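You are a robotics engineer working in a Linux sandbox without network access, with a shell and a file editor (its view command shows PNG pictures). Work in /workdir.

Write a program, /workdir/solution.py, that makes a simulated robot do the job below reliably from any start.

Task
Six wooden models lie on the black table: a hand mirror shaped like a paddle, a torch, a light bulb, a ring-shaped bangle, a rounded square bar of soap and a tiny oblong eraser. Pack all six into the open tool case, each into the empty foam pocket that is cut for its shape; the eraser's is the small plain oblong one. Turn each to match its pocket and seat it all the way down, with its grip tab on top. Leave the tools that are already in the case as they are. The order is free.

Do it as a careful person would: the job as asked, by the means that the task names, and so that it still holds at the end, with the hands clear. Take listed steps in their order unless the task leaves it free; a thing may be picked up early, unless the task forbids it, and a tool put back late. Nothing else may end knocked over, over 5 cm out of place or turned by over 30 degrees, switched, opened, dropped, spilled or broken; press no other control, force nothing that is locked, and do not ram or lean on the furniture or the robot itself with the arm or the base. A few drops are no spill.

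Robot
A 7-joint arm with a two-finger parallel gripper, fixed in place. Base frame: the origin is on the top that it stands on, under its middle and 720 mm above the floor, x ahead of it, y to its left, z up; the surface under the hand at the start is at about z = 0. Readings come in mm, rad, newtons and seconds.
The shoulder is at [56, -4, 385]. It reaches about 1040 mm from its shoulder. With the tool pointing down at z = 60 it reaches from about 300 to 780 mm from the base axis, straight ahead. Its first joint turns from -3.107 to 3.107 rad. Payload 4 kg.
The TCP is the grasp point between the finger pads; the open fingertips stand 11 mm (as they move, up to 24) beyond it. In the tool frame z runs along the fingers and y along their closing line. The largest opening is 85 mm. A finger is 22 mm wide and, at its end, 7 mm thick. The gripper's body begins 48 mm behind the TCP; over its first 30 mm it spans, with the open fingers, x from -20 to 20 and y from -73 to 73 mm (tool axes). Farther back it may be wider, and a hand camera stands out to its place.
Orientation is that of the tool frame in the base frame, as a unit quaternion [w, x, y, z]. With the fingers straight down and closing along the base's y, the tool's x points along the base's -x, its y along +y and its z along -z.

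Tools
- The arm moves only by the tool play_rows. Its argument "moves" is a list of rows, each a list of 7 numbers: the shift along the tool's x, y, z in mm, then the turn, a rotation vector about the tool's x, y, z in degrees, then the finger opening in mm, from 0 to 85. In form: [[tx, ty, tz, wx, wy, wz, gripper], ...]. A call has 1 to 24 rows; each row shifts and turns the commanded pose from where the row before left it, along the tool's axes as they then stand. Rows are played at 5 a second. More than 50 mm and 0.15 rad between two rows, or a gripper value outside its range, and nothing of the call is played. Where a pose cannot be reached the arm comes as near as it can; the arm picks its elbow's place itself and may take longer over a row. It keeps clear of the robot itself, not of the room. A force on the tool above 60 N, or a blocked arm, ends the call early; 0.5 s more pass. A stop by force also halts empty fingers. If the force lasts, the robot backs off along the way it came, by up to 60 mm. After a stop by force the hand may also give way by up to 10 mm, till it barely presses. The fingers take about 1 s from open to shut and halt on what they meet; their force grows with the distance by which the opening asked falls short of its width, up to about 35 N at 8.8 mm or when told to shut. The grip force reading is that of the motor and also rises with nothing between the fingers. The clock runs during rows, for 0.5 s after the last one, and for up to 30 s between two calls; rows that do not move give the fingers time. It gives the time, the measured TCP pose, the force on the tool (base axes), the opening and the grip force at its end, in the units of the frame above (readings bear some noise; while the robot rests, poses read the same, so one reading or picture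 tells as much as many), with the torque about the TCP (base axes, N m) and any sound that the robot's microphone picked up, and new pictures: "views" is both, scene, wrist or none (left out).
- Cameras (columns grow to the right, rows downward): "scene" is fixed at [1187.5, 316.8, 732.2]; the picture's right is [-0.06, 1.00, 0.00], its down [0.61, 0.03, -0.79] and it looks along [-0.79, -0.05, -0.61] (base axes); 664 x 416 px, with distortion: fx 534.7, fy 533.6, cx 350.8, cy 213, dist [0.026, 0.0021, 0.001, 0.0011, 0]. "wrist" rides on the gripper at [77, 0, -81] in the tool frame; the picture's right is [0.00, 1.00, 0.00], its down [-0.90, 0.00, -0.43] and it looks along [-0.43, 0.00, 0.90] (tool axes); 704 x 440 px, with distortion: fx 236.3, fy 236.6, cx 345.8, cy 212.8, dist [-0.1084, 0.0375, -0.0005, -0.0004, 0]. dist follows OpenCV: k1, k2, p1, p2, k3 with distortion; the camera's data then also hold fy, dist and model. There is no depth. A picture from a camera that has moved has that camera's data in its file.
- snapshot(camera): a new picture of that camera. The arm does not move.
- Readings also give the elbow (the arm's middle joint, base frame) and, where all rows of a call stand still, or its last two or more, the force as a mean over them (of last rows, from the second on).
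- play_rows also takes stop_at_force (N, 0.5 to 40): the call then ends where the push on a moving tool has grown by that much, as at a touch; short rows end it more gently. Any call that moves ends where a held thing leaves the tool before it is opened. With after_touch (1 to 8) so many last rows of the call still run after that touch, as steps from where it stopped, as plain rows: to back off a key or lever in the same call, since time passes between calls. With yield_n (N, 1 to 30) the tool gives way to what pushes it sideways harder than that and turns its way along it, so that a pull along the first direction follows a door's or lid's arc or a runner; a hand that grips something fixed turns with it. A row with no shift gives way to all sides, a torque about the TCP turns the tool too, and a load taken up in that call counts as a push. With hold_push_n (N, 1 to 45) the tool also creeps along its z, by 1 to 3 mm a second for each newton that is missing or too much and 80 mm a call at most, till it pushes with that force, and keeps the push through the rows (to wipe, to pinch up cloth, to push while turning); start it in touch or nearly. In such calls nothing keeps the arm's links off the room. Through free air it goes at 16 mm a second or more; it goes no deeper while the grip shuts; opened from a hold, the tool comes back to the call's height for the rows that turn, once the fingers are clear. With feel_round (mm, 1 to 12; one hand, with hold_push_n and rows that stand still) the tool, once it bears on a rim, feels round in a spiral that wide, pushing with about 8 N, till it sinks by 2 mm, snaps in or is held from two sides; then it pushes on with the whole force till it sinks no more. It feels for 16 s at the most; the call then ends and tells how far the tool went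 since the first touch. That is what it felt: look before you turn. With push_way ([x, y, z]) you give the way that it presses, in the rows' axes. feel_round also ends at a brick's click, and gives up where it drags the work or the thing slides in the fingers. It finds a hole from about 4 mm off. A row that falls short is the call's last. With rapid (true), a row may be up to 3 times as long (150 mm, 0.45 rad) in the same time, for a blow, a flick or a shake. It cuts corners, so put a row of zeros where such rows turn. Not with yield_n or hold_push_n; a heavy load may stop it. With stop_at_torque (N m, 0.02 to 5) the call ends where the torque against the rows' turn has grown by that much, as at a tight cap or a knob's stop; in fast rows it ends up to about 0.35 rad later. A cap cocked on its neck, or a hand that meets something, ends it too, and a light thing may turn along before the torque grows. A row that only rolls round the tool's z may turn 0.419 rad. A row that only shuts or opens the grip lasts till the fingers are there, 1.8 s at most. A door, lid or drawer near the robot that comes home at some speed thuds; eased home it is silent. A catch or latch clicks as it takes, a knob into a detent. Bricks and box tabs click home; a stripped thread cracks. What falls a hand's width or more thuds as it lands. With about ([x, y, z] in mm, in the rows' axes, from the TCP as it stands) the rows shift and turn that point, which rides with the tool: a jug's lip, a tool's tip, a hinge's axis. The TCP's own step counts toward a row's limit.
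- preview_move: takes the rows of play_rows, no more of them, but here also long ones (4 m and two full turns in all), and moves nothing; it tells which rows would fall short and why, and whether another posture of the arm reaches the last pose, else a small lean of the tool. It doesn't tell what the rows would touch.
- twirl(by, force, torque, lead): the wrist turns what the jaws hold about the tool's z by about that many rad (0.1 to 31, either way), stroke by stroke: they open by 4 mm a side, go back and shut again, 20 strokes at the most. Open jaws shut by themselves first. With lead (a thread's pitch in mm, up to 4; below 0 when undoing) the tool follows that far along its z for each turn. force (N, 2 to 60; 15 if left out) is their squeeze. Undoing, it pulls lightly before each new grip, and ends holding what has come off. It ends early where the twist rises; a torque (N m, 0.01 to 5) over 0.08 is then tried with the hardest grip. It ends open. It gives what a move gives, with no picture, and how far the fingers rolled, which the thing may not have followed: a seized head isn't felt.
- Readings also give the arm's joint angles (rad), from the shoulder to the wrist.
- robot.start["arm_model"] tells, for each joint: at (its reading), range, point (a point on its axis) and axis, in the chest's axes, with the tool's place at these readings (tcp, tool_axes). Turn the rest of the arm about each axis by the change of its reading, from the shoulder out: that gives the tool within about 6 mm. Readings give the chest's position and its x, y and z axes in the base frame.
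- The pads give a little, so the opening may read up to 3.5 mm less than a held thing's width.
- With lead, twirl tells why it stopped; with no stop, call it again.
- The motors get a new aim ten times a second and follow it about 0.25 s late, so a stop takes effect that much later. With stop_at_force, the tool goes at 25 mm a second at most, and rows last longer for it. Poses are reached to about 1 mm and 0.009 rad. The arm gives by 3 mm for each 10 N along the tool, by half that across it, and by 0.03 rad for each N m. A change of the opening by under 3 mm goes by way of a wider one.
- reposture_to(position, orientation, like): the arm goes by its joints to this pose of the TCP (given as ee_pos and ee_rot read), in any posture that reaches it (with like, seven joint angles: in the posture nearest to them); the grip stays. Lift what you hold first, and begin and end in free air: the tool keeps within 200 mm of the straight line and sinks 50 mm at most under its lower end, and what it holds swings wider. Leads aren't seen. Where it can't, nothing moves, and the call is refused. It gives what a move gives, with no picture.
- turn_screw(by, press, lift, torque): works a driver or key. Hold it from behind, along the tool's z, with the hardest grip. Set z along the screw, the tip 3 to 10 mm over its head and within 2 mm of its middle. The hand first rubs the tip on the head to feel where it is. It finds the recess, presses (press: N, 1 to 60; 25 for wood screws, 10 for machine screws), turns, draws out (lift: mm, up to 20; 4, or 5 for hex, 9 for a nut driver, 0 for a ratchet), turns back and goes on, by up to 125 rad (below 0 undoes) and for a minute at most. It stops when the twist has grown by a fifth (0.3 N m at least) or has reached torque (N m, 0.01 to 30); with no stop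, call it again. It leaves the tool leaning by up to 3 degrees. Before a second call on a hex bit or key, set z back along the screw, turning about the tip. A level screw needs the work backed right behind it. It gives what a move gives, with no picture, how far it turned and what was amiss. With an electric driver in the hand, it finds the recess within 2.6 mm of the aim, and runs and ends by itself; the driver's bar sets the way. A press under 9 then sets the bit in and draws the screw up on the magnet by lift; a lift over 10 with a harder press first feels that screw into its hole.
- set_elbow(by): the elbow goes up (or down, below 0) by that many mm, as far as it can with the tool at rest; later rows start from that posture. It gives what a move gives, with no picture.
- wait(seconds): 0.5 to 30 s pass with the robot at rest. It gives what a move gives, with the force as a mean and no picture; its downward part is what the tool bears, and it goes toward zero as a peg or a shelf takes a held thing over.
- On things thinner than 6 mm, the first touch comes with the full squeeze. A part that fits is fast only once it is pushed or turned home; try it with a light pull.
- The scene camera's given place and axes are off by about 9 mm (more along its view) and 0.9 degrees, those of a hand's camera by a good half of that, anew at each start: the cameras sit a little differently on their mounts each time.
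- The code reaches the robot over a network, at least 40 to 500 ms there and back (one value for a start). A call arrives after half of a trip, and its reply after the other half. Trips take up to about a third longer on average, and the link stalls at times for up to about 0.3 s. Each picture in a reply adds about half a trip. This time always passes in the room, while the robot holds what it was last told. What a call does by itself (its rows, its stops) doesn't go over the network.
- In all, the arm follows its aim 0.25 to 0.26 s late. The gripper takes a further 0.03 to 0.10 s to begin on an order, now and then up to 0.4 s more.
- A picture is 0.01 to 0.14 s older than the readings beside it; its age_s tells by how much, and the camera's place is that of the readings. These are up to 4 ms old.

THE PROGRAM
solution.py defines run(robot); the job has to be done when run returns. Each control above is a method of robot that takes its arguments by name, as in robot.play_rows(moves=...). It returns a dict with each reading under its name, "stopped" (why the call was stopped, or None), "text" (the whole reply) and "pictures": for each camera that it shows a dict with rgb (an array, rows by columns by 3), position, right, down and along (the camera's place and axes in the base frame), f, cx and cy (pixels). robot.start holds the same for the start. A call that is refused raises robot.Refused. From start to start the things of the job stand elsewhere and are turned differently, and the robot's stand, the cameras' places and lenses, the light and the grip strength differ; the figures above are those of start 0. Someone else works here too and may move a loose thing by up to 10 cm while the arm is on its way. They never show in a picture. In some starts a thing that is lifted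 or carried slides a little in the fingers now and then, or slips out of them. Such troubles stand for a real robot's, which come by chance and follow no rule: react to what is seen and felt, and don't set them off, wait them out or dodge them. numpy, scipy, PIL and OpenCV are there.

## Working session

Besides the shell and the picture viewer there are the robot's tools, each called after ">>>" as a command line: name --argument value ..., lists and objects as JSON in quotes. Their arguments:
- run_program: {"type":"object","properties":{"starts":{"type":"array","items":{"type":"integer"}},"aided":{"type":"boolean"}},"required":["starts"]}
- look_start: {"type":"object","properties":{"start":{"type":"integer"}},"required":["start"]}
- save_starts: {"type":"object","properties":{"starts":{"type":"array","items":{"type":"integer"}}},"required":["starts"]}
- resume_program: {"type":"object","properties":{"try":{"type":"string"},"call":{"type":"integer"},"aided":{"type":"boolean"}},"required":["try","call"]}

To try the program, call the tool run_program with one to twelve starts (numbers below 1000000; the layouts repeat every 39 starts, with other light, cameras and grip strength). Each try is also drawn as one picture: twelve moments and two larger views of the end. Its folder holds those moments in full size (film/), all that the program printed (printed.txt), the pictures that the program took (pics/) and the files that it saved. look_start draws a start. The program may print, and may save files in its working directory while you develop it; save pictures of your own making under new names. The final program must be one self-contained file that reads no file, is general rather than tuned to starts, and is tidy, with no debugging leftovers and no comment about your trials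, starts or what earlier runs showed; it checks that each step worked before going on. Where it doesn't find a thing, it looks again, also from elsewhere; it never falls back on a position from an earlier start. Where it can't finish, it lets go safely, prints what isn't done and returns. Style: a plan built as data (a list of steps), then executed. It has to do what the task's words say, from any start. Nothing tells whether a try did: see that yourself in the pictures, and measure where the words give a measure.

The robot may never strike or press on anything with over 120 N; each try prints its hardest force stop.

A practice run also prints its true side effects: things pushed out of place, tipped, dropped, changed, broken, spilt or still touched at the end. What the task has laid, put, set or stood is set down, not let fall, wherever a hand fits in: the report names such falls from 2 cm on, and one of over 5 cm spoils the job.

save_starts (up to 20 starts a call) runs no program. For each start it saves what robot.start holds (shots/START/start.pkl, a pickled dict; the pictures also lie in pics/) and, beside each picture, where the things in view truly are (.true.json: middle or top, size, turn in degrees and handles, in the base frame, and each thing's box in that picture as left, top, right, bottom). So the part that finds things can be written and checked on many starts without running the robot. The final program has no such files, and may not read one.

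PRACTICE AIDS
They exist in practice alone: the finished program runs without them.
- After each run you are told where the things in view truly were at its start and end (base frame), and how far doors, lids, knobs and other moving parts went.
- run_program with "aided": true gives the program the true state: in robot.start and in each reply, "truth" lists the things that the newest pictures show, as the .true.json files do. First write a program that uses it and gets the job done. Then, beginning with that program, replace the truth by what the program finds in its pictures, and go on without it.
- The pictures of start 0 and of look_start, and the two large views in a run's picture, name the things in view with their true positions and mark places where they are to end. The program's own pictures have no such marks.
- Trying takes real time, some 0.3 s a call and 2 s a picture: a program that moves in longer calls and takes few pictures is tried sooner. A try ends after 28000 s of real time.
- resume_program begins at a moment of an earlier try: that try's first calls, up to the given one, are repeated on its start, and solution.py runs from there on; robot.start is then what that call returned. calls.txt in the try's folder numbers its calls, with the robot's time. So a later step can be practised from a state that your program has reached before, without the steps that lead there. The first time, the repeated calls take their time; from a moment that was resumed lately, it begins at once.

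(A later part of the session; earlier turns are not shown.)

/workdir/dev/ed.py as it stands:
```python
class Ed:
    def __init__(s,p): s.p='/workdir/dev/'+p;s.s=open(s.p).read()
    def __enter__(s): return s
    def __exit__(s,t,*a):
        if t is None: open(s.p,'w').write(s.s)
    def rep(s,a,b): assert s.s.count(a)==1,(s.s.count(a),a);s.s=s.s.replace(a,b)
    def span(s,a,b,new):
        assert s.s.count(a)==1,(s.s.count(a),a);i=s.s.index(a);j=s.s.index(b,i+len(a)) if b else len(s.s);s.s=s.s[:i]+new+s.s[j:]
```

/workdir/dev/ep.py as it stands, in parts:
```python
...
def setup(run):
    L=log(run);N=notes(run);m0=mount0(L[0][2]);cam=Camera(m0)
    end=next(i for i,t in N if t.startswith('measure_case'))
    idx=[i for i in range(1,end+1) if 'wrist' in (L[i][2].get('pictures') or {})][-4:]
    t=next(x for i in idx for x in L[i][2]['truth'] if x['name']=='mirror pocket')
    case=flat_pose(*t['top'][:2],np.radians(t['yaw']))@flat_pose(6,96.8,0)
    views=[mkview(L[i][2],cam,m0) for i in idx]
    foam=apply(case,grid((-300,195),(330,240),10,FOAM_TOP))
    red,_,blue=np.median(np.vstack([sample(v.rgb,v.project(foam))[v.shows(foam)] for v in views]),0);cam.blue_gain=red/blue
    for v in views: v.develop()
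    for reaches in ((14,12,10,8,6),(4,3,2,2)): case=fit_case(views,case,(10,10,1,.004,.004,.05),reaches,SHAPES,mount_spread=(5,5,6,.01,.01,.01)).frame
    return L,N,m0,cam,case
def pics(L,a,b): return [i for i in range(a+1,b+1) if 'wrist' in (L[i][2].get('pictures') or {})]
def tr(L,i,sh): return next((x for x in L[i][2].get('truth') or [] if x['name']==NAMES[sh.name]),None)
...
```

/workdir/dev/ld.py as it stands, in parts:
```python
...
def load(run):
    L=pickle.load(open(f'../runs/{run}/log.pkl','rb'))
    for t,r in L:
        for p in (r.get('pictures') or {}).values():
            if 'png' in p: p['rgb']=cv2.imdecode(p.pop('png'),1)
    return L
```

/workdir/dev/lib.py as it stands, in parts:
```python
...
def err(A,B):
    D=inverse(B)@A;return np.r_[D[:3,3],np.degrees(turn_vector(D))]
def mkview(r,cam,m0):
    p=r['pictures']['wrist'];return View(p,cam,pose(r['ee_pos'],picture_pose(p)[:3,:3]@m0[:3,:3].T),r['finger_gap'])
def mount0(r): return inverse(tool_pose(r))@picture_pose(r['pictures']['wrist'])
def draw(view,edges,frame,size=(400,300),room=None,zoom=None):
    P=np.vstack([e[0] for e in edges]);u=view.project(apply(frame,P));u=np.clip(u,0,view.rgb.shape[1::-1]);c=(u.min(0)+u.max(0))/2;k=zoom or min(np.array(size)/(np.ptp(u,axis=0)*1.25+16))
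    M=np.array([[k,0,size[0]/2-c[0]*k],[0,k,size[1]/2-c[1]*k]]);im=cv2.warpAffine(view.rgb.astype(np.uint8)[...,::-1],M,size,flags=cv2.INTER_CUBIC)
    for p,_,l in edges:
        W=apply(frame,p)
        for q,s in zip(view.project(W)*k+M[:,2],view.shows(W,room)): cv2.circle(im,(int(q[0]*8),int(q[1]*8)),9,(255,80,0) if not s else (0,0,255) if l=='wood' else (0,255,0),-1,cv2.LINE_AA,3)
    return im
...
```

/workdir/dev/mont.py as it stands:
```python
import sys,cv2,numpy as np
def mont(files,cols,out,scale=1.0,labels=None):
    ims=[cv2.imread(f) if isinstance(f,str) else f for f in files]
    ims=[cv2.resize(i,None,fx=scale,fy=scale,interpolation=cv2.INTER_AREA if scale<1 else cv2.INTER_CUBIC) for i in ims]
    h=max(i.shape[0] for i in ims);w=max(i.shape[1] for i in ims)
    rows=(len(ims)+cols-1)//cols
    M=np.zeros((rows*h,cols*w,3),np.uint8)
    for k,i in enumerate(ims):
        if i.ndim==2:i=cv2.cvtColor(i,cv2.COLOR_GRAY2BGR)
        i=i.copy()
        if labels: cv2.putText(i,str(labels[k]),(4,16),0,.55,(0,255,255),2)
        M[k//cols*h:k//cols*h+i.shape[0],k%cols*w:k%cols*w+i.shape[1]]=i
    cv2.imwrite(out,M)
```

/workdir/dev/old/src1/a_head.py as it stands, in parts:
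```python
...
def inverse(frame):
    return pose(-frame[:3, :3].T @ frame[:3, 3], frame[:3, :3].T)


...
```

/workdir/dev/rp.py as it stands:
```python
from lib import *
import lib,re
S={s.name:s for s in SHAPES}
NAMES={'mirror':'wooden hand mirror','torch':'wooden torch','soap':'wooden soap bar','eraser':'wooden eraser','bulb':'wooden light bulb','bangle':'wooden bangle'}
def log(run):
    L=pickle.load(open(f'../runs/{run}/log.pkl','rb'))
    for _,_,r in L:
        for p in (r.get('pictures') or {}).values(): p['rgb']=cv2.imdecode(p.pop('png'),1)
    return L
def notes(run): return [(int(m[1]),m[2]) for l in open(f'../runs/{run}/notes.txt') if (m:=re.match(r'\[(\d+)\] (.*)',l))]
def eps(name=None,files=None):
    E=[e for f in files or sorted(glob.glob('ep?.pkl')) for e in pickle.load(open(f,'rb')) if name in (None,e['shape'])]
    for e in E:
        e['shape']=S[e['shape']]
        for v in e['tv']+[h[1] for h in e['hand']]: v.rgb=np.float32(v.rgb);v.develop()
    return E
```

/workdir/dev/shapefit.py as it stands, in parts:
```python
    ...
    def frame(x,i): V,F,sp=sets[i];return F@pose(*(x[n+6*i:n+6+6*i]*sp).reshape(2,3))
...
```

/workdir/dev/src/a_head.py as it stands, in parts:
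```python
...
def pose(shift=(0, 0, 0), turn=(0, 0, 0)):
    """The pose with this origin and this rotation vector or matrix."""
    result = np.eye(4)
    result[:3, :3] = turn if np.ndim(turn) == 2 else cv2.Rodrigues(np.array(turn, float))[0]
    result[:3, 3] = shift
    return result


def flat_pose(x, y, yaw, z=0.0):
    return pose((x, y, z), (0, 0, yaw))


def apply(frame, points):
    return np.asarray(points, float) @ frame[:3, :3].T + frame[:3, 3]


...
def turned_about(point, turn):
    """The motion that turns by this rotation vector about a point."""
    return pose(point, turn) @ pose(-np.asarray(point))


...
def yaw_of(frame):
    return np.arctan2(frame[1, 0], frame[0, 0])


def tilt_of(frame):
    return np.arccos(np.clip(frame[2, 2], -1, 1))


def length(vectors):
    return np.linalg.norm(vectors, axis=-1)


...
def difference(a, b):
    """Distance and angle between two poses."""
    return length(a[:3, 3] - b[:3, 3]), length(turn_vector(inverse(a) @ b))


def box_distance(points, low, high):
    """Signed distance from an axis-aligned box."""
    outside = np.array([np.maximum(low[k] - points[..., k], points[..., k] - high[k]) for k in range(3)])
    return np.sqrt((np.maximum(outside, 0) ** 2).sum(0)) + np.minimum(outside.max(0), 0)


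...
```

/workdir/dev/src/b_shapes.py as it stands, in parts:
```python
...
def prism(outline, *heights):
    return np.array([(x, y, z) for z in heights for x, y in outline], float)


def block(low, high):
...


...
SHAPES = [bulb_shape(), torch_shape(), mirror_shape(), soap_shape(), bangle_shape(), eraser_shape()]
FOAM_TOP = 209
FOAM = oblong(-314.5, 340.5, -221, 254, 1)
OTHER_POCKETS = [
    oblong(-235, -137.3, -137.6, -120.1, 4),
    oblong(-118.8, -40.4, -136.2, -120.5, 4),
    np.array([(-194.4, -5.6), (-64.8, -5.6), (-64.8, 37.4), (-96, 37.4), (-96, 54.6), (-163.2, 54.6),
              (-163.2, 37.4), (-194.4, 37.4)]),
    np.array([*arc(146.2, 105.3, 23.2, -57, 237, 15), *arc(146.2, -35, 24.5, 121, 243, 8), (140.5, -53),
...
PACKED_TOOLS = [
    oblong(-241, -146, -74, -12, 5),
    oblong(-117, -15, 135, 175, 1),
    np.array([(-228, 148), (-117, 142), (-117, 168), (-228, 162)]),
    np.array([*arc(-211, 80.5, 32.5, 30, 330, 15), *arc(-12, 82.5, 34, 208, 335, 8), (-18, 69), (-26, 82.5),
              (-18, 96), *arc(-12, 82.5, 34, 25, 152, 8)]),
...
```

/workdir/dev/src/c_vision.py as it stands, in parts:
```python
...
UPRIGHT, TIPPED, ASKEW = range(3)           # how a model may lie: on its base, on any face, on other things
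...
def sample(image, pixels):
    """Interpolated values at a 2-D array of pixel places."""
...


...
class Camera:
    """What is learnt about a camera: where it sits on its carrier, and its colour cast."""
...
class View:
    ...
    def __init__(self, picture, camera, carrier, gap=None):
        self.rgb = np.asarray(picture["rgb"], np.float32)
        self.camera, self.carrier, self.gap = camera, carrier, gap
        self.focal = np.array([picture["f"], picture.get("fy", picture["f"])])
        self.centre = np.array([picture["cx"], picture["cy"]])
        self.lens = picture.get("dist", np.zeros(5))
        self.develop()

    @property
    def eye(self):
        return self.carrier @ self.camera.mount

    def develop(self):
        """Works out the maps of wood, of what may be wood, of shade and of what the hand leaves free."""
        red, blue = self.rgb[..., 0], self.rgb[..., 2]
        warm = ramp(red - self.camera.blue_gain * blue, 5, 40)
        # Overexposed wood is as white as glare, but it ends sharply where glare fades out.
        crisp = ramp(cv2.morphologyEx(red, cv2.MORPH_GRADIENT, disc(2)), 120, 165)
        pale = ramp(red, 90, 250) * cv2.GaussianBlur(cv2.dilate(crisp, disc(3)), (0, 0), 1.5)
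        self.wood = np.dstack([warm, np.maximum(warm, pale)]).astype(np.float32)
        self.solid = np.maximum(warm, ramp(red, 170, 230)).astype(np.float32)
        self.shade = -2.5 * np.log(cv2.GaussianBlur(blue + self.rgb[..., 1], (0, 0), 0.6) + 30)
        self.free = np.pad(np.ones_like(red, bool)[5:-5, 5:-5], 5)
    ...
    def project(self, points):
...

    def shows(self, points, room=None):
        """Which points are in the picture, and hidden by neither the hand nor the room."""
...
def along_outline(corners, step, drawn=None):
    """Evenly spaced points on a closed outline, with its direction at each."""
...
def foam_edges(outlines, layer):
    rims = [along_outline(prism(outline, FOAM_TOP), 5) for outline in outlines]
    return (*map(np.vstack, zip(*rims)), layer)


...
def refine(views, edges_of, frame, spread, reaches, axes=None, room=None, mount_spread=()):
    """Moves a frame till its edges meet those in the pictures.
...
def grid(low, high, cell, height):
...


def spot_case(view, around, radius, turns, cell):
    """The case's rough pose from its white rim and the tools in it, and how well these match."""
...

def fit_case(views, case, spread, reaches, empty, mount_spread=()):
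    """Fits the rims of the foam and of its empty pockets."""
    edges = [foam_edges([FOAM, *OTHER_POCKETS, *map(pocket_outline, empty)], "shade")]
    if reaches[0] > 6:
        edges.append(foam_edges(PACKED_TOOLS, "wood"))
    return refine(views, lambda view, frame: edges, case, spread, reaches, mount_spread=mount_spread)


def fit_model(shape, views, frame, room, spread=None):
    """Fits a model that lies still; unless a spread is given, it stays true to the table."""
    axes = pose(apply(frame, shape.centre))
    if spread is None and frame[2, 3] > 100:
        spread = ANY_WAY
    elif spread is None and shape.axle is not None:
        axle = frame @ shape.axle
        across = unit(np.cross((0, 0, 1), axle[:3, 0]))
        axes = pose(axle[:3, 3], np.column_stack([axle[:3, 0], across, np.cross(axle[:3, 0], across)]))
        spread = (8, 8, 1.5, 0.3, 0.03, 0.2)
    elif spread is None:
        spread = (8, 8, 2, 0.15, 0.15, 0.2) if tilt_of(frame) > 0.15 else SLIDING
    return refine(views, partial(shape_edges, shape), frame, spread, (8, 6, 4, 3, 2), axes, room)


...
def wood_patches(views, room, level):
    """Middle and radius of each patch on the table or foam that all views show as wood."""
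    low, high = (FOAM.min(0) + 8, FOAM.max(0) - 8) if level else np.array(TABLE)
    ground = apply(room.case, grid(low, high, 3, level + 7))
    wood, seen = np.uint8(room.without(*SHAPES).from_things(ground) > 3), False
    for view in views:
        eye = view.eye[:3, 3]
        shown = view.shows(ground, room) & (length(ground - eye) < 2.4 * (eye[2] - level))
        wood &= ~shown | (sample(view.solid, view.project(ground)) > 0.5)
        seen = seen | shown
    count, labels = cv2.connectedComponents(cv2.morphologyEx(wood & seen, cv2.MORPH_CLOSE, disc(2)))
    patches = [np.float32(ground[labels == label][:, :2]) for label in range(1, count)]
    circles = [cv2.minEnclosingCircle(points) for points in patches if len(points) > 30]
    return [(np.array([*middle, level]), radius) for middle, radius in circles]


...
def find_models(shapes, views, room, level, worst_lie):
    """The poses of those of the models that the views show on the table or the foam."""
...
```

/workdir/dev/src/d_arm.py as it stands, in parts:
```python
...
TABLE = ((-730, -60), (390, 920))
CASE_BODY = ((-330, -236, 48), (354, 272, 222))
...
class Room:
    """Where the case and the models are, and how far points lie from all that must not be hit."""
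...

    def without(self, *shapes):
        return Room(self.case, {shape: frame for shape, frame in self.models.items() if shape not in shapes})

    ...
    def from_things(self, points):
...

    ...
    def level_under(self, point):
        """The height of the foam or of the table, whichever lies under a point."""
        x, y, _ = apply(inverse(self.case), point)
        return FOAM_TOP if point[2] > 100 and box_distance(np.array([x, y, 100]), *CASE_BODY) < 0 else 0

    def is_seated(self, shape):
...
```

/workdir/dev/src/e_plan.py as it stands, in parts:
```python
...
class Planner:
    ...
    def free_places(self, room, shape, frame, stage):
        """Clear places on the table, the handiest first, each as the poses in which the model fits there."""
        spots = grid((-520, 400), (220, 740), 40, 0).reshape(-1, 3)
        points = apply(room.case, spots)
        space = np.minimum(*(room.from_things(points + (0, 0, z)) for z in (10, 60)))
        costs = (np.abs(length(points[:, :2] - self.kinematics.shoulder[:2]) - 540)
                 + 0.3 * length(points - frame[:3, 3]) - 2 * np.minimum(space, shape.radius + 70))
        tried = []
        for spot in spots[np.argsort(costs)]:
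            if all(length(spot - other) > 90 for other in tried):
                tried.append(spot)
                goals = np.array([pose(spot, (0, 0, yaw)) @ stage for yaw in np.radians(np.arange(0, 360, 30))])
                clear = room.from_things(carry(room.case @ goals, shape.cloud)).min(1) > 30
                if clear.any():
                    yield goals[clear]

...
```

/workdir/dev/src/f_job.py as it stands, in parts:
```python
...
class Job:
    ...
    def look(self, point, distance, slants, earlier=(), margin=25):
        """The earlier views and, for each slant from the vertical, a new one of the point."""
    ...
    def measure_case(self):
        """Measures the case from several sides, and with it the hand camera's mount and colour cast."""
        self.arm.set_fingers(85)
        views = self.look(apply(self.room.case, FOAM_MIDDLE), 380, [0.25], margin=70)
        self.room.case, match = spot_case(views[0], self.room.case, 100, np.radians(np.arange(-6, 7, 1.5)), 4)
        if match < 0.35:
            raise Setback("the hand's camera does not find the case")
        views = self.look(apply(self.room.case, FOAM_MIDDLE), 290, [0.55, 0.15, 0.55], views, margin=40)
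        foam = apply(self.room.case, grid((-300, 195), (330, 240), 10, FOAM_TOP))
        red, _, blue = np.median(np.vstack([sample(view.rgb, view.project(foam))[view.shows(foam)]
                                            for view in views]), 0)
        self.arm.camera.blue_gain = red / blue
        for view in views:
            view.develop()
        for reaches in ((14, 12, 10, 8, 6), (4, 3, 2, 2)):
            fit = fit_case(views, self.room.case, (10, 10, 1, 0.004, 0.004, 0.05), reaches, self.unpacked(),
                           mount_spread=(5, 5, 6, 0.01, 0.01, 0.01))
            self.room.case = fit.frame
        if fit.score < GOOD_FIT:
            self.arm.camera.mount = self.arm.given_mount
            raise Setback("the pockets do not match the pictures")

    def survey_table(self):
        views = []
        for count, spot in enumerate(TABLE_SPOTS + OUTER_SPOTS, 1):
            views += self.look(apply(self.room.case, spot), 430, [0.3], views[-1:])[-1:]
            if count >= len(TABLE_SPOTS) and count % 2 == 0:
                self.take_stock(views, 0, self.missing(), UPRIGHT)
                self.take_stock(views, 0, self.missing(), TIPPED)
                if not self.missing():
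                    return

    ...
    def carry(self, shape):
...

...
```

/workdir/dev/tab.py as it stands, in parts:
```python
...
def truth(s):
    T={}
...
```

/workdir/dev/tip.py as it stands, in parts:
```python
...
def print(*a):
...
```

```bash
cd /workdir/dev; export OMP_NUM_THREADS=1 OPENBLAS_NUM_THREADS=1; cat tab.py | head -30; cat > e2.py <<'EOF'
from tab import *
import collections
G=collections.defaultdict(lambda:collections.defaultdict(list))
for s in range(28):
    for n,t in truth(s).items():
        if 'pocket' in n: G[n][str((t['top'][2],t.get('size')))].append(s)
        elif 'wooden' in n or n in('tool case',): G[n][str((t['centre'][2],sorted(t.get('size'))))].append(s)
for n,g in G.items(): print(n,{k:(v if len(v)<5 else len(v)) for k,v in g.items()})
print(truth(20)['mirror pocket']);print(truth(21)['mirror pocket'])
EOF
python e2.py 2>&1 | tail -24 | cut -c1-260; python - <<'EOF'
from mont import mont
mont([f'../shots/{s}/pics/000_{c}.png' for s in (20,25) for c in ('scene','wrist')],2,'m1.png',1,[20,20,25,25])
EOF
```

```text
import json,pickle,numpy as np
REF={'mirror pocket':(494,-97,0),'bangle pocket':(486,-2,60),'eraser pocket':(404,-47,-90),'soap pocket':(580,-1,-90),'bulb pocket':(571,79,-128),'torch pocket':(642,156,180),'large wooden spanner':(388,82,1),'wooden screwdriver':(376,155,180),'wooden perfume bottle':(307,-54,92)}
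def truth(s):
    T={}
    for c in('scene','wrist'):
        for x in json.load(open(f'../shots/{s}/pics/000_{c}.true.json'))['things']: T[x['name']]=x
    return T
def fit(A,B):
    a,b=A.mean(0),B.mean(0);H=(A-a).T@(B-b);th=np.arctan2(H[0,1]-H[1,0],H[0,0]+H[1,1]);R=np.array([[np.cos(th),-np.sin(th)],[np.sin(th),np.cos(th)]]);return th,R,b-R@a
def casepose(T):
    n=[k for k in REF if k in T]
    A=np.array([REF[k][:2] for k in n],float)-[500,0];B=np.array([T[k].get('top',T[k].get('centre'))[:2] for k in n])
    return fit(A,B)
if __name__=='__main__':
  acc={};names={}
  for s in range(28):
    T=truth(s);th,R,t=casepose(T)
    print(s,'case',t.round(),np.degrees(th).round(1),'robot in case',(R.T@-t).round(),end=' | ')
    for k,x in T.items():
        p=np.array(x.get('top',x.get('centre')))
        q=R.T@(p[:2]-t)
        names[k]=x
        acc.setdefault(k,[]).append([*q,p[2],(x.get('yaw',0)-np.degrees(th)+170)%360-170,np.hypot(*p[:2]),np.degrees(np.arctan2(p[1],p[0]))])
        if k.startswith('wooden') and p[2]<60: print(k.split()[-1][:3],q.round().astype(int),int(np.hypot(*p[:2])),x['tilt'],end=' ')
    print()
  np.set_printoptions(suppress=True,linewidth=200)
  for k,v in acc.items():
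    v=np.array(v);print(k,len(v),v.mean(0).round(2)[:4],v.min(0).round(1),v.max(0).round(1),names[k].get('size'))
wooden hand mirror {'(18.0, [36.0, 104.0, 260.0])': 28}
mirror pocket {'(189.0, [266.0, 110.0])': 27, '(198.0, [266.0, 110.0])': [20]}
wooden bangle {'(16.0, [32.0, 67.0, 79.0])': 28}
bangle pocket {'(191.0, [74.0, 85.0])': 27, '(200.0, [74.0, 85.0])': [20]}
wooden eraser {'(16.0, [24.0, 31.0, 40.0])': 28}
eraser pocket {'(193.0, [46.0, 30.0])': 27, '(199.0, [46.0, 30.0])': [20]}
wooden soap bar {'(20.0, [39.0, 62.0, 62.0])': 28}
soap pocket {'(185.0, [68.0, 68.0])': 27, '(197.0, [68.0, 68.0])': [20]}
wooden light bulb {'(38.0, [56.0, 77.0, 88.0])': 28}
bulb pocket {'(165.0, [96.0, 62.0])': 22, '(176.0, [96.0, 62.0])': [20]}
wooden torch {'(29.0, [53.0, 58.0, 200.0])': 28}
torch pocket {'(173.0, [204.0, 59.0])': 27, '(186.0, [204.0, 59.0])': [20]}
large wooden spanner {'(211.0, [37.0, 67.0, 261.0])': 20, '(217.0, [37.0, 67.0, 261.0])': [20]}
wooden perfume bottle {'(209.0, [48.0, 83.0, 94.0])': 13, '(212.0, [48.0, 83.0, 94.0])': [20]}
wooden screwdriver {'(205.0, [41.0, 53.0, 217.0])': 22}
{'name': 'mirror pocket', 'top': [503.0, -99.0, 198.0], 'size': [266.0, 110.0], 'yaw': 0.0}
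{'name': 'mirror pocket', 'top': [494.0, -47.0, 189.0], 'size': [266.0, 110.0], 'yaw': 0.0}
```

View /workdir/dev/m1.png

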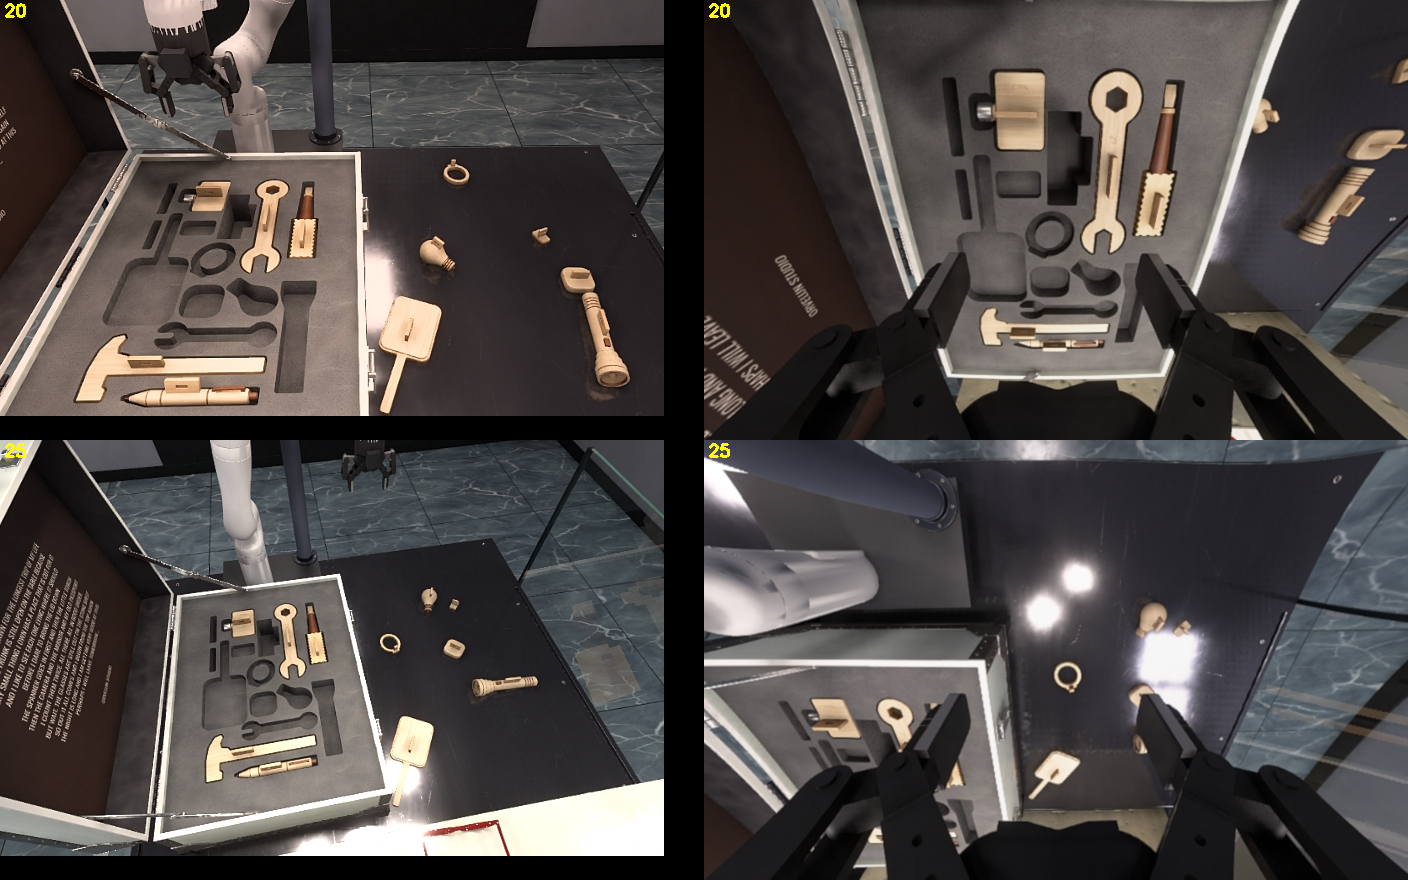

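```bash
cd /workdir/dev; export OMP_NUM_THREADS=1 OPENBLAS_NUM_THREADS=1; python an.py 011 | sed 's/ it is / /g; s/SETB //g'; grep -h measure_case ../runs/01*/notes.txt | cut -d' ' -f5- | tr -d "(),'"
```

```text
011_start20 50:DROP bulb | 72:lies 93 | 72:stage bulb w57 l39 >93 | 102:lies 93 | 102:stage bulb w56 l-2 >82 | 114:SLIP | 134:lies 110 | 134:stage bulb w56 l-2 >82 | 168:lies 72 | R182 | 220:DROP torch | 299:search nowhere to be seen | 322:DROP mirror | 395:search nowhere to be seen | 414:DROP soap | 436:lies 143 | 436:stage soap w67 l-53 >143 | 444:grasp the fingers shut to 18 mm in | 459:inspect no longer where it w | 477:inspect no longer where it w | 493:inspect no longer where it w | 509:inspect no longer where it w | 525:inspect no longer where it w | 541:lies 90 | 541:stage soap w39 l-0 >90 | 555:meas soap err [4.2, 9.1, 38.3] 90/91 | 559:meas soap err [9.2, 1.2, 38.2] 92/92 | 561:meas soap err [9.9, 2.5, 38.0] 92/91 | 563:meas soap err [10.1, 2.0, 38.1] 92/91 | 567:meas soap err [9.8, 1.7, 38.1] 92/91 | 569:meas soap err [9.3, 2.0, 38.0] 92/90 | 571:meas soap err [9.9, 2.2, 38.0] 91/90 | 575:meas soap err [9.8, 1.7, 37.8] 92/90 | 577:meas soap err [9.7, 2.1, 38.1] 92/91 | 579:meas soap err [10.2, 1.8, 37.9] 92/90 | 584:meas soap err [9.6, 2.3, 37.8] 91/90 | 586:meas soap err [9.4, 2.5, 37.9] 92/90 | 588:meas soap err [9.2, 2.7, 37.7] 92/90 | 593:meas soap err [9.5, 3.4, 37.7] 91/90 | 595:meas soap err [9.5, 2.5, 37.5] 92/90 | 597:meas soap err [9.7, 3.2, 37.6] 91/90 | 602:meas soap err [10.0, 3.0, 37.9] 92/90 | 604:meas soap err [9.9, 3.6, 37.4] 92/90 | 606:meas soap err [9.1, 3.7, 37.4] 92/90 | 625:lies 90 | 625:stage soap w39 l1 >90 | 657:lies 90 | 657:stage soap w62 l-70 >29 | 665:approach it has been moved | 685:SLIP | 743:DROP eraser | 770:SLIP | 812:lies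 90 | 812:stage eraser w5 l60 >0 | 820:meas eraser err [1.1, 0.1, -3.7] 89/101 | R823 | 828:meas eraser err [3.5, -2.1, 1.2] 2/11 | 830:meas eraser err [3.5, -2.3, 1.1] 2/11 | 945:search nowhere to be seen | 1016:search nowhere to be seen
011_start21 53:DROP bulb | 72:lies 60F | R81 | R84 | 107:stage torch w50 l40 >0 | 148:DROP torch | 217:DROP mirror | 276:DROP soap | 299:lies 15F | 347:DROP bangle | 428:search nowhere to be seen | R446 | 448:DROP eraser | 469:lies 128 | 469:stage eraser w24 l35 >127 | 497:lies 128 | 497:stage eraser w24 l85 >43 | 560:confirm not all the way down | 571:lies 13F
011_start23 63:DROP bulb | 81:lies 84F | 81:stage bulb w56 l7 >82 | 115:lies 97 | 115:stage bulb w26 l60 >0 | 120:approach it has been moved | 130:lies 97 | 130:stage bulb w26 l60 >0 | 166:lies 28 | 196:stage torch w7 l50 >0 | 235:DROP torch | 261:lies 40 | 318:DROP mirror | 338:lies 13F | 380:DROP soap | 446:DROP bangle | 503:inspect no longer where it w | 585:search nowhere to be seen | 605:DROP eraser | 684:search nowhere to be seen | 774:search nowhere to be seen | 850:search nowhere to be seen
011_start25 51:DROP bulb | 79:lies 110 | 79:stage bulb w57 l-43 >109 | 111:lies 110 | 111:stage bulb w56 l-7 >82 | 140:lies 93 | 145:approach it has been moved | 157:lies 93 | 164:approach it has been moved | 175:lies 93 | 207:stage torch w7 l50 >0 | 247:DROP torch | 308:DROP mirror | 369:DROP soap | 427:DROP bangle | R459 | 501:DROP eraser | 520:choose_grip no grip on it can be r | 530:confirm not all the way down | 546:lies 55F | 546:choose_grip no grip on it can be r | 553:choose_grip no grip on it can be r
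cpu=0.8 [0.1 -0.1 -0.4 -0.1 0.0 0.1] mount [-1.5 3.1 -9.3 -0.2 0.1 -0.2]
cpu=1.0 [-0.0 0.4 -0.7 -0.1 0.0 -0.1] mount [2.1 3.4 -1.5 -0.1 0.2 0.8]
cpu=0.9 [-0.5 0.5 0.6 0.1 0.0 -0.1] mount [-2.6 6.4 -5.7 0.3 -0.3 0.2]
cpu=0.9 [-0.5 0.1 -0.9 0.0 -0.1 -0.1] mount [-3.3 1.9 1.1 -0.0 -0.2 0.6]
cpu=1.0 [-0.1 -0.4 -0.6 0.1 0.0 -0.0] mount [3.3 1.4 0.6 -0.3 0.4 0.5]
cpu=1.0 [-0.1 0.9 0.6 0.1 -0.0 -0.3] mount [2.3 5.5 -9.2 0.7 -0.0 0.3]
cpu=1.0 [0.2 0.1 1.1 -0.0 -0.1 -0.3] mount [5.7 2.2 9.5 -0.1 -0.1 0.1]
cpu=0.9 [-0.7 -0.5 -0.7 -0.0 0.1 -0.1] mount [-2.8 6.3 -0.2 -0.1 -0.2 -0.1]
cpu=1.6 [4.9 -0.5 8.5 -0.1 -1.7 0.5] mount [-2.1 1.9 0.8 -0.3 0.6 -0.6]
cpu=1.1 [-0.2 0.6 -0.9 0.1 -0.0 -0.1] mount [-1.4 0.1 1.6 -0.5 -0.2 0.3]
cpu=1.0 [-0.1 0.9 -1.4 0.1 0.0 0.0] mount [1.7 5.1 1.8 0.0 -0.2 -0.1]
cpu=1.1 [-1.2 0.9 0.3 0.1 0.1 -0.4] mount [-2.2 4.4 -0.3 0.5 -0.1 0.2]
```

```bash
cd /workdir/dev; export OMP_NUM_THREADS=1 OPENBLAS_NUM_THREADS=1; cat > t20.py <<'EOF'
"""case calibration with free foam height"""
from rp import *
import sys
def calviews(run):
    f=f'cal/{run}.pkl'
    if not os.path.exists(f):
        os.makedirs('cal',exist_ok=True);L=log(run);N=notes(run);end=next(i for i,t in N if t.startswith('survey'))
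        pickle.dump([L[0][2]]+[r for _,_,r in L[1:end+1] if 'wrist' in (r.get('pictures') or {})],open(f,'wb'))
    R=pickle.load(open(f,'rb'));m0=mount0(R[0]);cam=Camera(m0)
    t=next(x for r in R for x in r['truth'] if x['name']=='mirror pocket')
    return [mkview(r,cam,m0) for r in R[1:]],flat_pose(*t['top'][:2],np.radians(t['yaw']))@flat_pose(6,96.8,0),m0,R
if __name__=='__main__':
  for run in sorted(os.path.basename(d) for d in glob.glob('../runs/01[01]*')):
    V,true,m0,_=calviews(run);V=V[:4];case=true
    E=[foam_edges([*OTHER_POCKETS,*map(pocket_outline,SHAPES)],'shade')]
    for reaches in ((14,12,10,8,6),(6,4,3,3),(4,3,2,2)):
        e=E+[foam_edges(PACKED_TOOLS,'wood')]*(reaches[0]>6)
        f=refine(V,lambda v,fr:e,case,(10,10,10,.001,.001,.05),reaches,mount_spread=(5,5,6,.01,.01,.01));case=f.frame
    print(run,err(case,true),err(V[0].camera.mount,m0),round(f.score,2))
    if run.endswith(('start20','start21')):
        g=apply(case,grid((-350,-260),(375,290),.8,FOAM_TOP));im=np.median([np.where(v.shows(g)[...,None],sample(v.rgb,v.project(g)),np.nan) for v in V[:1]],0);im=np.nan_to_num(im).astype(np.uint8)[...,::-1].copy()
        for o in [FOAM,*OTHER_POCKETS,*map(pocket_outline,SHAPES)]:
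            for p in along_outline(o,6)[0]: cv2.circle(im,tuple(np.round((p+(350,260))/.8).astype(int)),1,(0,0,255),-1)
        cv2.imwrite(f'/tmp/{run[-2:]}.png',im)
  mont(['/tmp/20.png','/tmp/21.png'],2,'m1.png',.9)
EOF
python t20.py | sed 's/  */ /g'
```

```text
010_start10 [ 0.21 -0.17 -0.47 -0.07 0.02 0.19] [-1.8 3.15 -9.83 -0.26 0.18 -0.2 ] 0.94
010_start11 [-0.09 0.29 -0.88 -0.05 0.06 -0.06] [ 1.97 2.89 -2.17 -0.22 0.18 0.81] 0.94
010_start13 [-0.33 0.26 -0.35 0. 0.05 0.06] [-3. 5.26 -5.7 0.19 -0.23 0.17] 0.94
010_start15 [-0.49 0.02 -1.05 0.02 -0.03 -0.06] [-3.41 1.82 0.73 -0.04 -0.19 0.62] 0.94
010_start16 [-0.07 -0.53 -0.52 0.06 0.03 -0.02] [ 3.62 0.98 0.01 -0.39 0.4 0.47] 0.94
010_start17 [-0.05 0.65 -0.62 0.07 0.04 -0.09] [ 1.91 3.94 -9.17 0.47 0.06 0.18] 0.93
010_start18 [ 0.4 0.05 0.01 -0.01 -0.04 -0.07] [ 5.37 0.92 9.63 -0.27 -0.04 0.03] 0.94
010_start8 [-0.62 -0.84 -0.91 -0.06 0.1 -0. ] [-2.93 6.06 -0.54 -0.19 -0.18 -0.23] 0.94
011_start20 [ 4.06 -0.09 8.54 0.03 -1.29 0.86] [-3.04 1.83 0.56 -0.32 0.82 -0.96] 0.93
011_start21 [-0.16 0.38 -1.02 0.05 0.04 -0.02] [-1.51 -0.61 0.99 -0.67 -0.18 0.28] 0.93
011_start23 [-0.11 0.7 -1.35 0.08 0.06 0.03] [ 1.83 4.68 1.18 -0.11 -0.25 -0.08] 0.93
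011_start25 [-0.7 0.76 -1.14 0.06 0.1 -0.1 ] [-2.95 2.76 0.19 0.3 0.09 -0.03] 0.94
```

View /workdir/dev/m1.png

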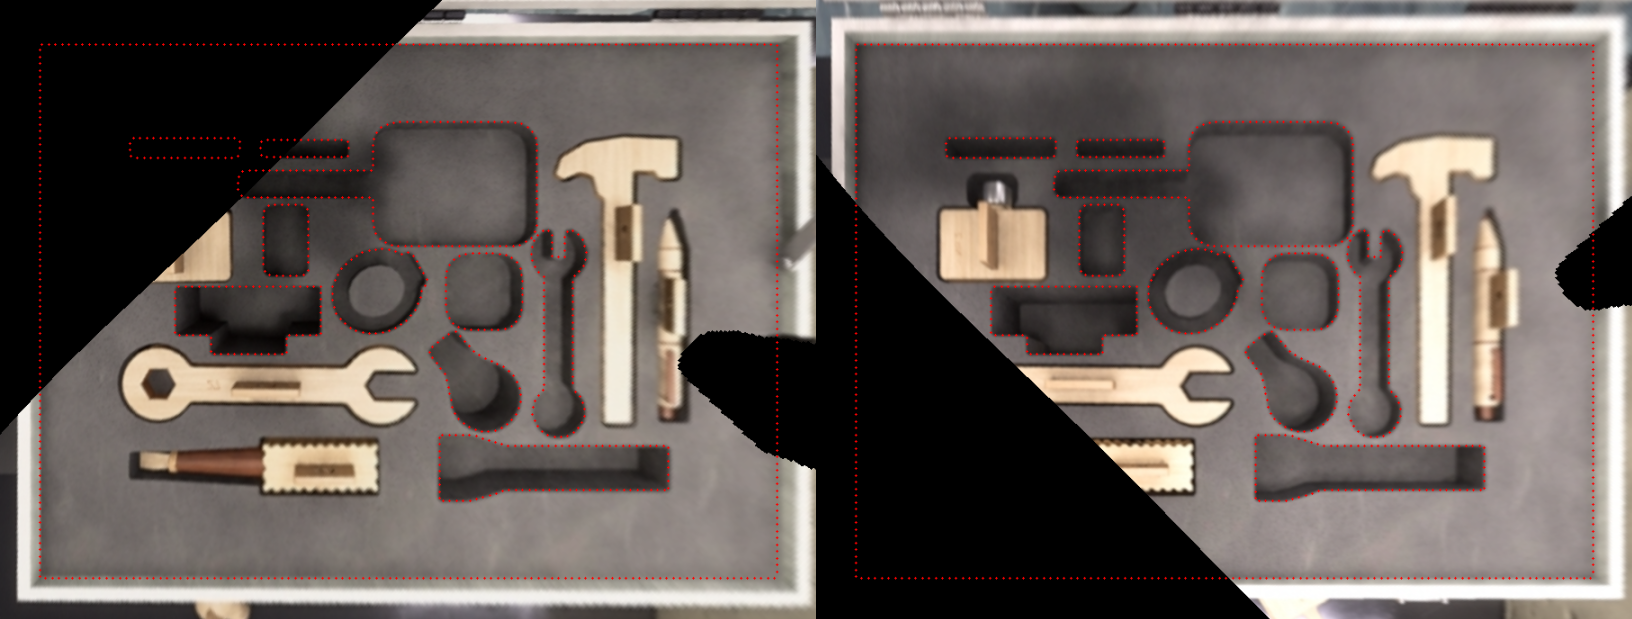

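```bash
cd /workdir/dev; export OMP_NUM_THREADS=1 OPENBLAS_NUM_THREADS=1; cat > sl.py <<'EOF'
"""where real slips happened and how the thing came to lie"""
from rp import *
import sys
for d in sorted(x for a in sys.argv[1:] for x in glob.glob(f'../runs/{a}*')):
    run=d[8:];L=pickle.load(open(d+'/log.pkl','rb'));N=notes(run)
    t=next(x for _,_,r in L for x in r.get('truth') or [] if x['name']=='mirror pocket');C=inverse(flat_pose(*t['top'][:2],np.radians(t['yaw']))@flat_pose(6,96.8,0))
    for i,t in N:
        if t.startswith('grasp'): g=i;n=t.split()[1]
        if 'held thing left' in t:
            r=L[i][2];e=next((x for _,_,r2 in L[i+2:] for x in r2.get('truth') or [] if r2.get('pictures') and x['name']==NAMES[n]),None)
            print(run,n,'at',apply(C,r['ee_pos']).round(),'->',e and (apply(C,e['centre']).round(),e['tilt']))
EOF
python sl.py 006 007 010 011 | sed 's/array//; s/\.//g'
cat > t21.py <<'EOF'
"""t21 run:from:to:shape ... : crops round the true place in the wrist pictures of these calls"""
from ep import *
import sys
ims=[];labs=[];C={}
for a in sys.argv[1:]:
    run,i,j,n=a.split(':');sh=S[n]
    if run not in C: C={run:setup(run)}
    L,N,m0,cam,case=C[run]
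    for k in pics(L,int(i),int(j)):
        t=tr(L,k,sh)
        if not t: continue
        v=mkview(L[k][2],cam,m0);P=np.array(t['centre'])+block([-sh.radius*.8]*3,[sh.radius*.8]*3)
        ims.append(draw(v,[(P,P,'x')],np.eye(4),(250,200)));labs.append(f"{run[9:]}:{k} {n} t{t['tilt']}")
mont(ims[:18],6,'m1.png',1,labs)
EOF
python t21.py 011_start20:220:232:torch 011_start20:322:332:mirror 011_start20:426:459:soap 011_start21:347:357:bangle 011_start23:446:455:bangle 011_start25:538:546:bulb
```

```text
006_start10 bulb at [ 73  81 336] -> (([ 66,  86, 199]), 39)
006_start10 torch at [149 107 276] -> (([146, 150, 218]), 23)
006_start4 mirror at [ 85 417  61] -> (([136, 376,  18]), 0)
006_start5 eraser at [-153  392   84] -> (([-157,  388,   16]), 0)
006_start9 torch at [188 463 284] -> (([182, 483,  29]), 0)
007_start2 eraser at [ 56 175 301] -> (([ 85, 303,  16]), 0)
010_start10 torch at [-91 665 218] -> (([-26, 717,  29]), 0)
010_start10 soap at [170 445 269] -> (([118, 560,  20]), 0)
010_start11 mirror at [-390  560  181] -> (([-293,  731,   18]), 0)
010_start11 mirror at [ 36 -90 299] -> (([ -8, -98, 207]), 0)
010_start11 eraser at [-227  376  224] -> (([-203,  335,   16]), 0)
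011_start20 bulb at [-238  511  116] -> (([-337,  389,   17]), 110)
011_start20 bangle at [-257  526  259] -> (([-389,  540,   16]), 0)
011_start20 eraser at [ -6 363  88] -> (([ -5, 362,  16]), 0)
```

View /workdir/dev/m1.png

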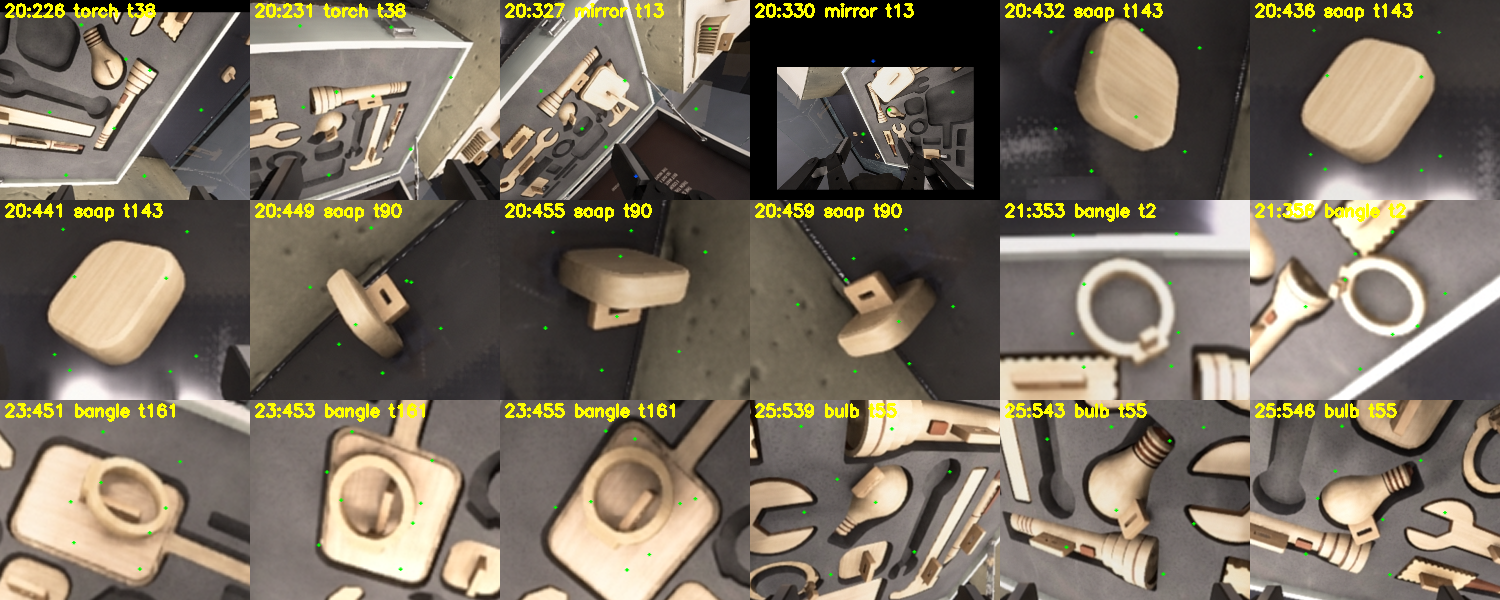

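```bash
cd /workdir/dev; export OMP_NUM_THREADS=1 OPENBLAS_NUM_THREADS=1; cat > e1.py <<'EOF'
from ed import Ed
with Ed('src/d_arm.py') as e:
    e.rep("""    def without(self, *shapes):
""",'''    @property
    def table(self):
        """The case's frame, set level on the table."""
        return flat_pose(*self.case[:2, 3], yaw_of(self.case))

    def without(self, *shapes):
''')
    e.rep("""        return FOAM_TOP if point[2] > 100 and box_distance(np.array([x, y, 100]), *CASE_BODY) < 0 else 0
""","""        in_case = point[2] > 100 and box_distance(np.array([x, y, 100]), *CASE_BODY) < 0
        return apply(self.case, (x, y, FOAM_TOP))[2] if in_case else 0
""")
with Ed('src/e_plan.py') as e:
    e.rep("""        spots = grid((-520, 400), (220, 740), 40, 0).reshape(-1, 3)
        points = apply(room.case, spots)
        space = np.minimum(*(room.from_things(points + (0, 0, z)) for z in (10, 60)))
        costs = (np.abs(length(points[:, :2] - self.kinematics.shoulder[:2]) - 540)
                 + 0.3 * length(points - frame[:3, 3]) - 2 * np.minimum(space, shape.radius + 70))
""","""        spots = apply(room.table, grid((-520, 400), (220, 740), 40, 0).reshape(-1, 3))
        space = np.minimum(*(room.from_things(spots + (0, 0, z)) for z in (10, 60)))
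        costs = (np.abs(length(spots[:, :2] - self.kinematics.shoulder[:2]) - 540)
                 + 0.3 * length(spots - frame[:3, 3]) - 2 * np.minimum(space, shape.radius + 70))
""")
    e.rep("carry(room.case @ goals, shape.cloud)","carry(goals, shape.cloud)")
    e.rep("yield goals[clear]","yield inverse(room.case) @ goals[clear]")
with Ed('src/f_job.py') as e:
    e.rep("self.look(apply(self.room.case, spot), 430","self.look(apply(self.room.table, spot), 430")
    e.rep("(10, 10, 1, 0.004, 0.004, 0.05)","(10, 10, 5, 0.01, 0.01, 0.05)")
    e.rep("for reaches in ((14, 12, 10, 8, 6), (4, 3, 2, 2)):","for reaches in ((16, 14, 12, 10, 8), (8, 6, 6, 4), (4, 3, 2, 2)):")
with Ed('src/c_vision.py') as e:
    e.span("def fit_case(","def fit_model(",'''def fit_case(views, case, spread, reaches, empty, mount_spread=()):
    """Fits the rims of the empty pockets; for a rough fit, also the foam's own rim and the tools."""
    edges = [foam_edges([*OTHER_POCKETS, *map(pocket_outline, empty)], "shade")]
    if reaches[0] > 6:
        edges += [foam_edges([FOAM], "shade"), foam_edges(PACKED_TOOLS, "wood")]
    return refine(views, lambda view, frame: edges, case, spread, reaches, mount_spread=mount_spread)


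''')
    e.rep("""    low, high = (FOAM.min(0) + 8, FOAM.max(0) - 8) if level else np.array(TABLE)
    ground = apply(room.case, grid(low, high, 3, level + 7))
""","""    ground = (apply(room.case, grid(FOAM.min(0) + 8, FOAM.max(0) - 8, 3, FOAM_TOP + 7)) if level
              else apply(room.table, grid(*TABLE, 3, 7)))
""")
    e.rep("return [(np.array([*middle, level]), radius) for middle, radius in circles]","return [(np.array([*middle, room.level_under((*middle, level))]), radius) for middle, radius in circles]")
with Ed('ep.py') as e:
    e.rep("for reaches in ((14,12,10,8,6),(4,3,2,2)): case=fit_case(views,case,(10,10,1,.004,.004,.05)","for reaches in ((14,12,10,8,6),(8,6,6,4),(4,3,2,2)): case=fit_case(views,case,(10,10,5,.01,.01,.05)")
    e.rep("t=next(x for i in idx for x in L[i][2]['truth']","t=next(x for i in idx+[0] for x in L[i][2]['truth']")
EOF
python e1.py; cat > e2.py <<'EOF'
from t20 import *
MID={'mirror':18,'torch':29,'soap':19.5,'eraser':15.5,'bulb':38,'bangle':16}
rng=np.random.default_rng(0);E={}
for run in sorted(os.path.basename(d) for d in glob.glob('../runs/01[01]*')+glob.glob('../runs/00[67]*')):
    V,true,m0,R=calviews(run);V=V[:4];cam=V[0].camera;out=[]
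    for name,sp in (('tight',(1,.001)),('loose',(5,.01))):
        cam.mount=m0;case=spot_case(V[0],true,100,np.radians(np.arange(-6,7,1.5)),4)[0]
        for reaches in ((16,14,12,10,8),(8,6,6,4),(4,3,2,2)): f=fit_case(V,case,(10,10,sp[0],sp[1],sp[1],.05),reaches,SHAPES,mount_spread=(5,5,6,.01,.01,.01));case=f.frame
        if 'start20' in run: print(name,err(case,true),f.score)
        else: E.setdefault(name,[]).append(err(case@pose((0,0,200)),true@pose((0,0,200))))
    ok=0
    for k in range(4):
        cam.mount=m0;a=rng.uniform(0,6.3);c=case@pose((0,0,-20))@turned_about((0,0,209),.06*np.array([np.cos(a),np.sin(a),0]));c,mt=spot_case(V[0],c,100,np.radians(np.arange(-6,7,1.5)),4)
        for reaches in ((16,14,12,10,8),(8,6,6,4),(4,3,2,2)): c=fit_case(V,c,(10,10,5,.01,.01,.05),reaches,SHAPES,mount_spread=(5,5,6,.01,.01,.01)).frame
        E.setdefault('conv',[]).append([difference(c,case)[0]<2,mt>.35])
for k,v in E.items(): print(k,np.mean(v,0),np.std(v,0))
EOF
python e2.py
```

```text
tight [ 4.67 -0.39  8.36 -0.07 -1.54  0.51] 0.936935787075567
loose [ 5.02 -0.38  8.   -0.06 -1.68  0.22] 0.9392456039156997
tight [-0.07  0.13 -0.8   0.06  0.03 -0.07] [0.29 0.36 0.61 0.07 0.05 0.14]
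loose [-0.04  0.15 -0.92  0.05  0.07 -0.07] [0.3  0.38 0.44 0.07 0.06 0.16]
conv [1. 1.] [0. 0.]
```

```bash
cd /workdir/dev; export OMP_NUM_THREADS=1 OPENBLAS_NUM_THREADS=1; python - <<'EOF'
from ed import Ed
with Ed('src/c_vision.py') as e:
    e.rep("rims = [along_outline(prism(outline, FOAM_TOP), 5) for outline in outlines]","rims = [along_outline(prism(outline, FOAM_TOP - 1), 5) for outline in outlines]")
EOF
cat > cs.py <<'EOF'
"""search cases: cs.py make runs... collects the first search views after every drop; cs.py [filter] replays them"""
from ep import *
import sys
MID={'mirror':18,'torch':29,'soap':19.5,'eraser':15.5,'bulb':38,'bangle':16}
def make(run):
    L,N,m0,cam,case=setup(run);os.makedirs('cases',exist_ok=True)
    for i,t in N:
        if t.startswith('grasp'): n=t.split()[1]
        if t.startswith('DROP') or 'held thing left' in t or 'no longer' in t:
            sh=S[n];P=pics(L,i+1,min(i+90,len(L)-1))
            for a,b in zip(P[::2],P[1::2]):
                tt=tr(L,a,sh)
                if tt and tr(L,b,sh) and all(length(mkview(L[k][2],cam,m0).eye[:3,3]-tt['centre'])<520 for k in (a,b)):
                    seated=[o.name for o in SHAPES if o is not sh and (x:=tr(L,a,o) or tr(L,b,o)) and length(apply(case@o.seat,(0,0,MID[o.name]))-x['centre'])<7]
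                    pickle.dump(([L[k][2] for k in (a,b)],m0,cam.mount,cam.blue_gain,case,seated,tt),open(f'cases/{run}_{a}_{n}.pkl','wb'));break
def get(f):
    R,m0,mount,gain,case,seated,t=pickle.load(open(f,'rb'));cam=Camera(mount,gain)
    return S[f[:-4].split('_')[-1]],[mkview(r,cam,m0) for r in R],Room(case,{S[n]:case@S[n].seat for n in seated}),t
def files(pats): return sorted({f for p in pats or [''] for f in glob.glob(f'cases/*{p}*')})
if __name__=='__main__':
  if sys.argv[1:2]==['make']:
    for r in sys.argv[2:]:
        for d in sorted(glob.glob(f'../runs/{r}*')): make(d[8:])
  else:
    ims=[];labs=[];T=[]
    for f in files(sys.argv[1:]):
        sh,V,room,t=get(f);t0=time.time();F=find_models([sh],V,room,room.level_under(np.array(t['centre'])),ASKEW).get(sh);T.append(time.time()-t0)
        e=999 if F is None else length(apply(F,(0,0,MID[sh.name]))-t['centre']);d=-1 if F is None else np.degrees(tilt_of(F))
        if e>6 or abs(d-t['tilt'])>12:
            print(f[6:-4].replace('_start','_'),apply(inverse(room.case),t['centre']).round(),f"t{t['tilt']}",'NONE' if F is None else f'err {e:.0f} t{d:.0f}',f'{T[-1]:.0f}s',flush=True)
    print(len(T),np.mean(T).round(1))
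EOF
python cs.py make 011 006_start4 006_start9 & python cs.py make 007 010_start1[01] 006_start5; wait; ls cases | wc -l; python cs.py bulb mirror bangle > o1.txt & python cs.py torch soap eraser; wait; cat o1.txt
```

```text
55
011_20_226_torch [142. 149. 201.] t38 err 4 t56 30s
011_23_611_eraser [-120.   35.  150.] t0 NONE 0s
30 5.8
007_1_340_bangle [-39. 231. 231.] t12 err 9 t17 18s
007_7_55_bulb [-45. 496.  27.] t74 err 14 t136 2s
011_20_327_mirror [215.  -0. 239.] t13 NONE 9s
011_20_56_bulb [195. 346.   8.] t93 err 16 t134 1s
011_21_353_bangle [ -8. 208. 226.] t2 err 520 t148 30s
011_23_325_mirror [217.  60. 238.] t13 err 14 t27 34s
011_23_451_bangle [  35. -106.  213.] t161 NONE 0s
011_23_574_bangle [  35. -106.  213.] t161 NONE 0s
011_25_57_bulb [-178.  777.   16.] t110 NONE 34s
25 7.7
```

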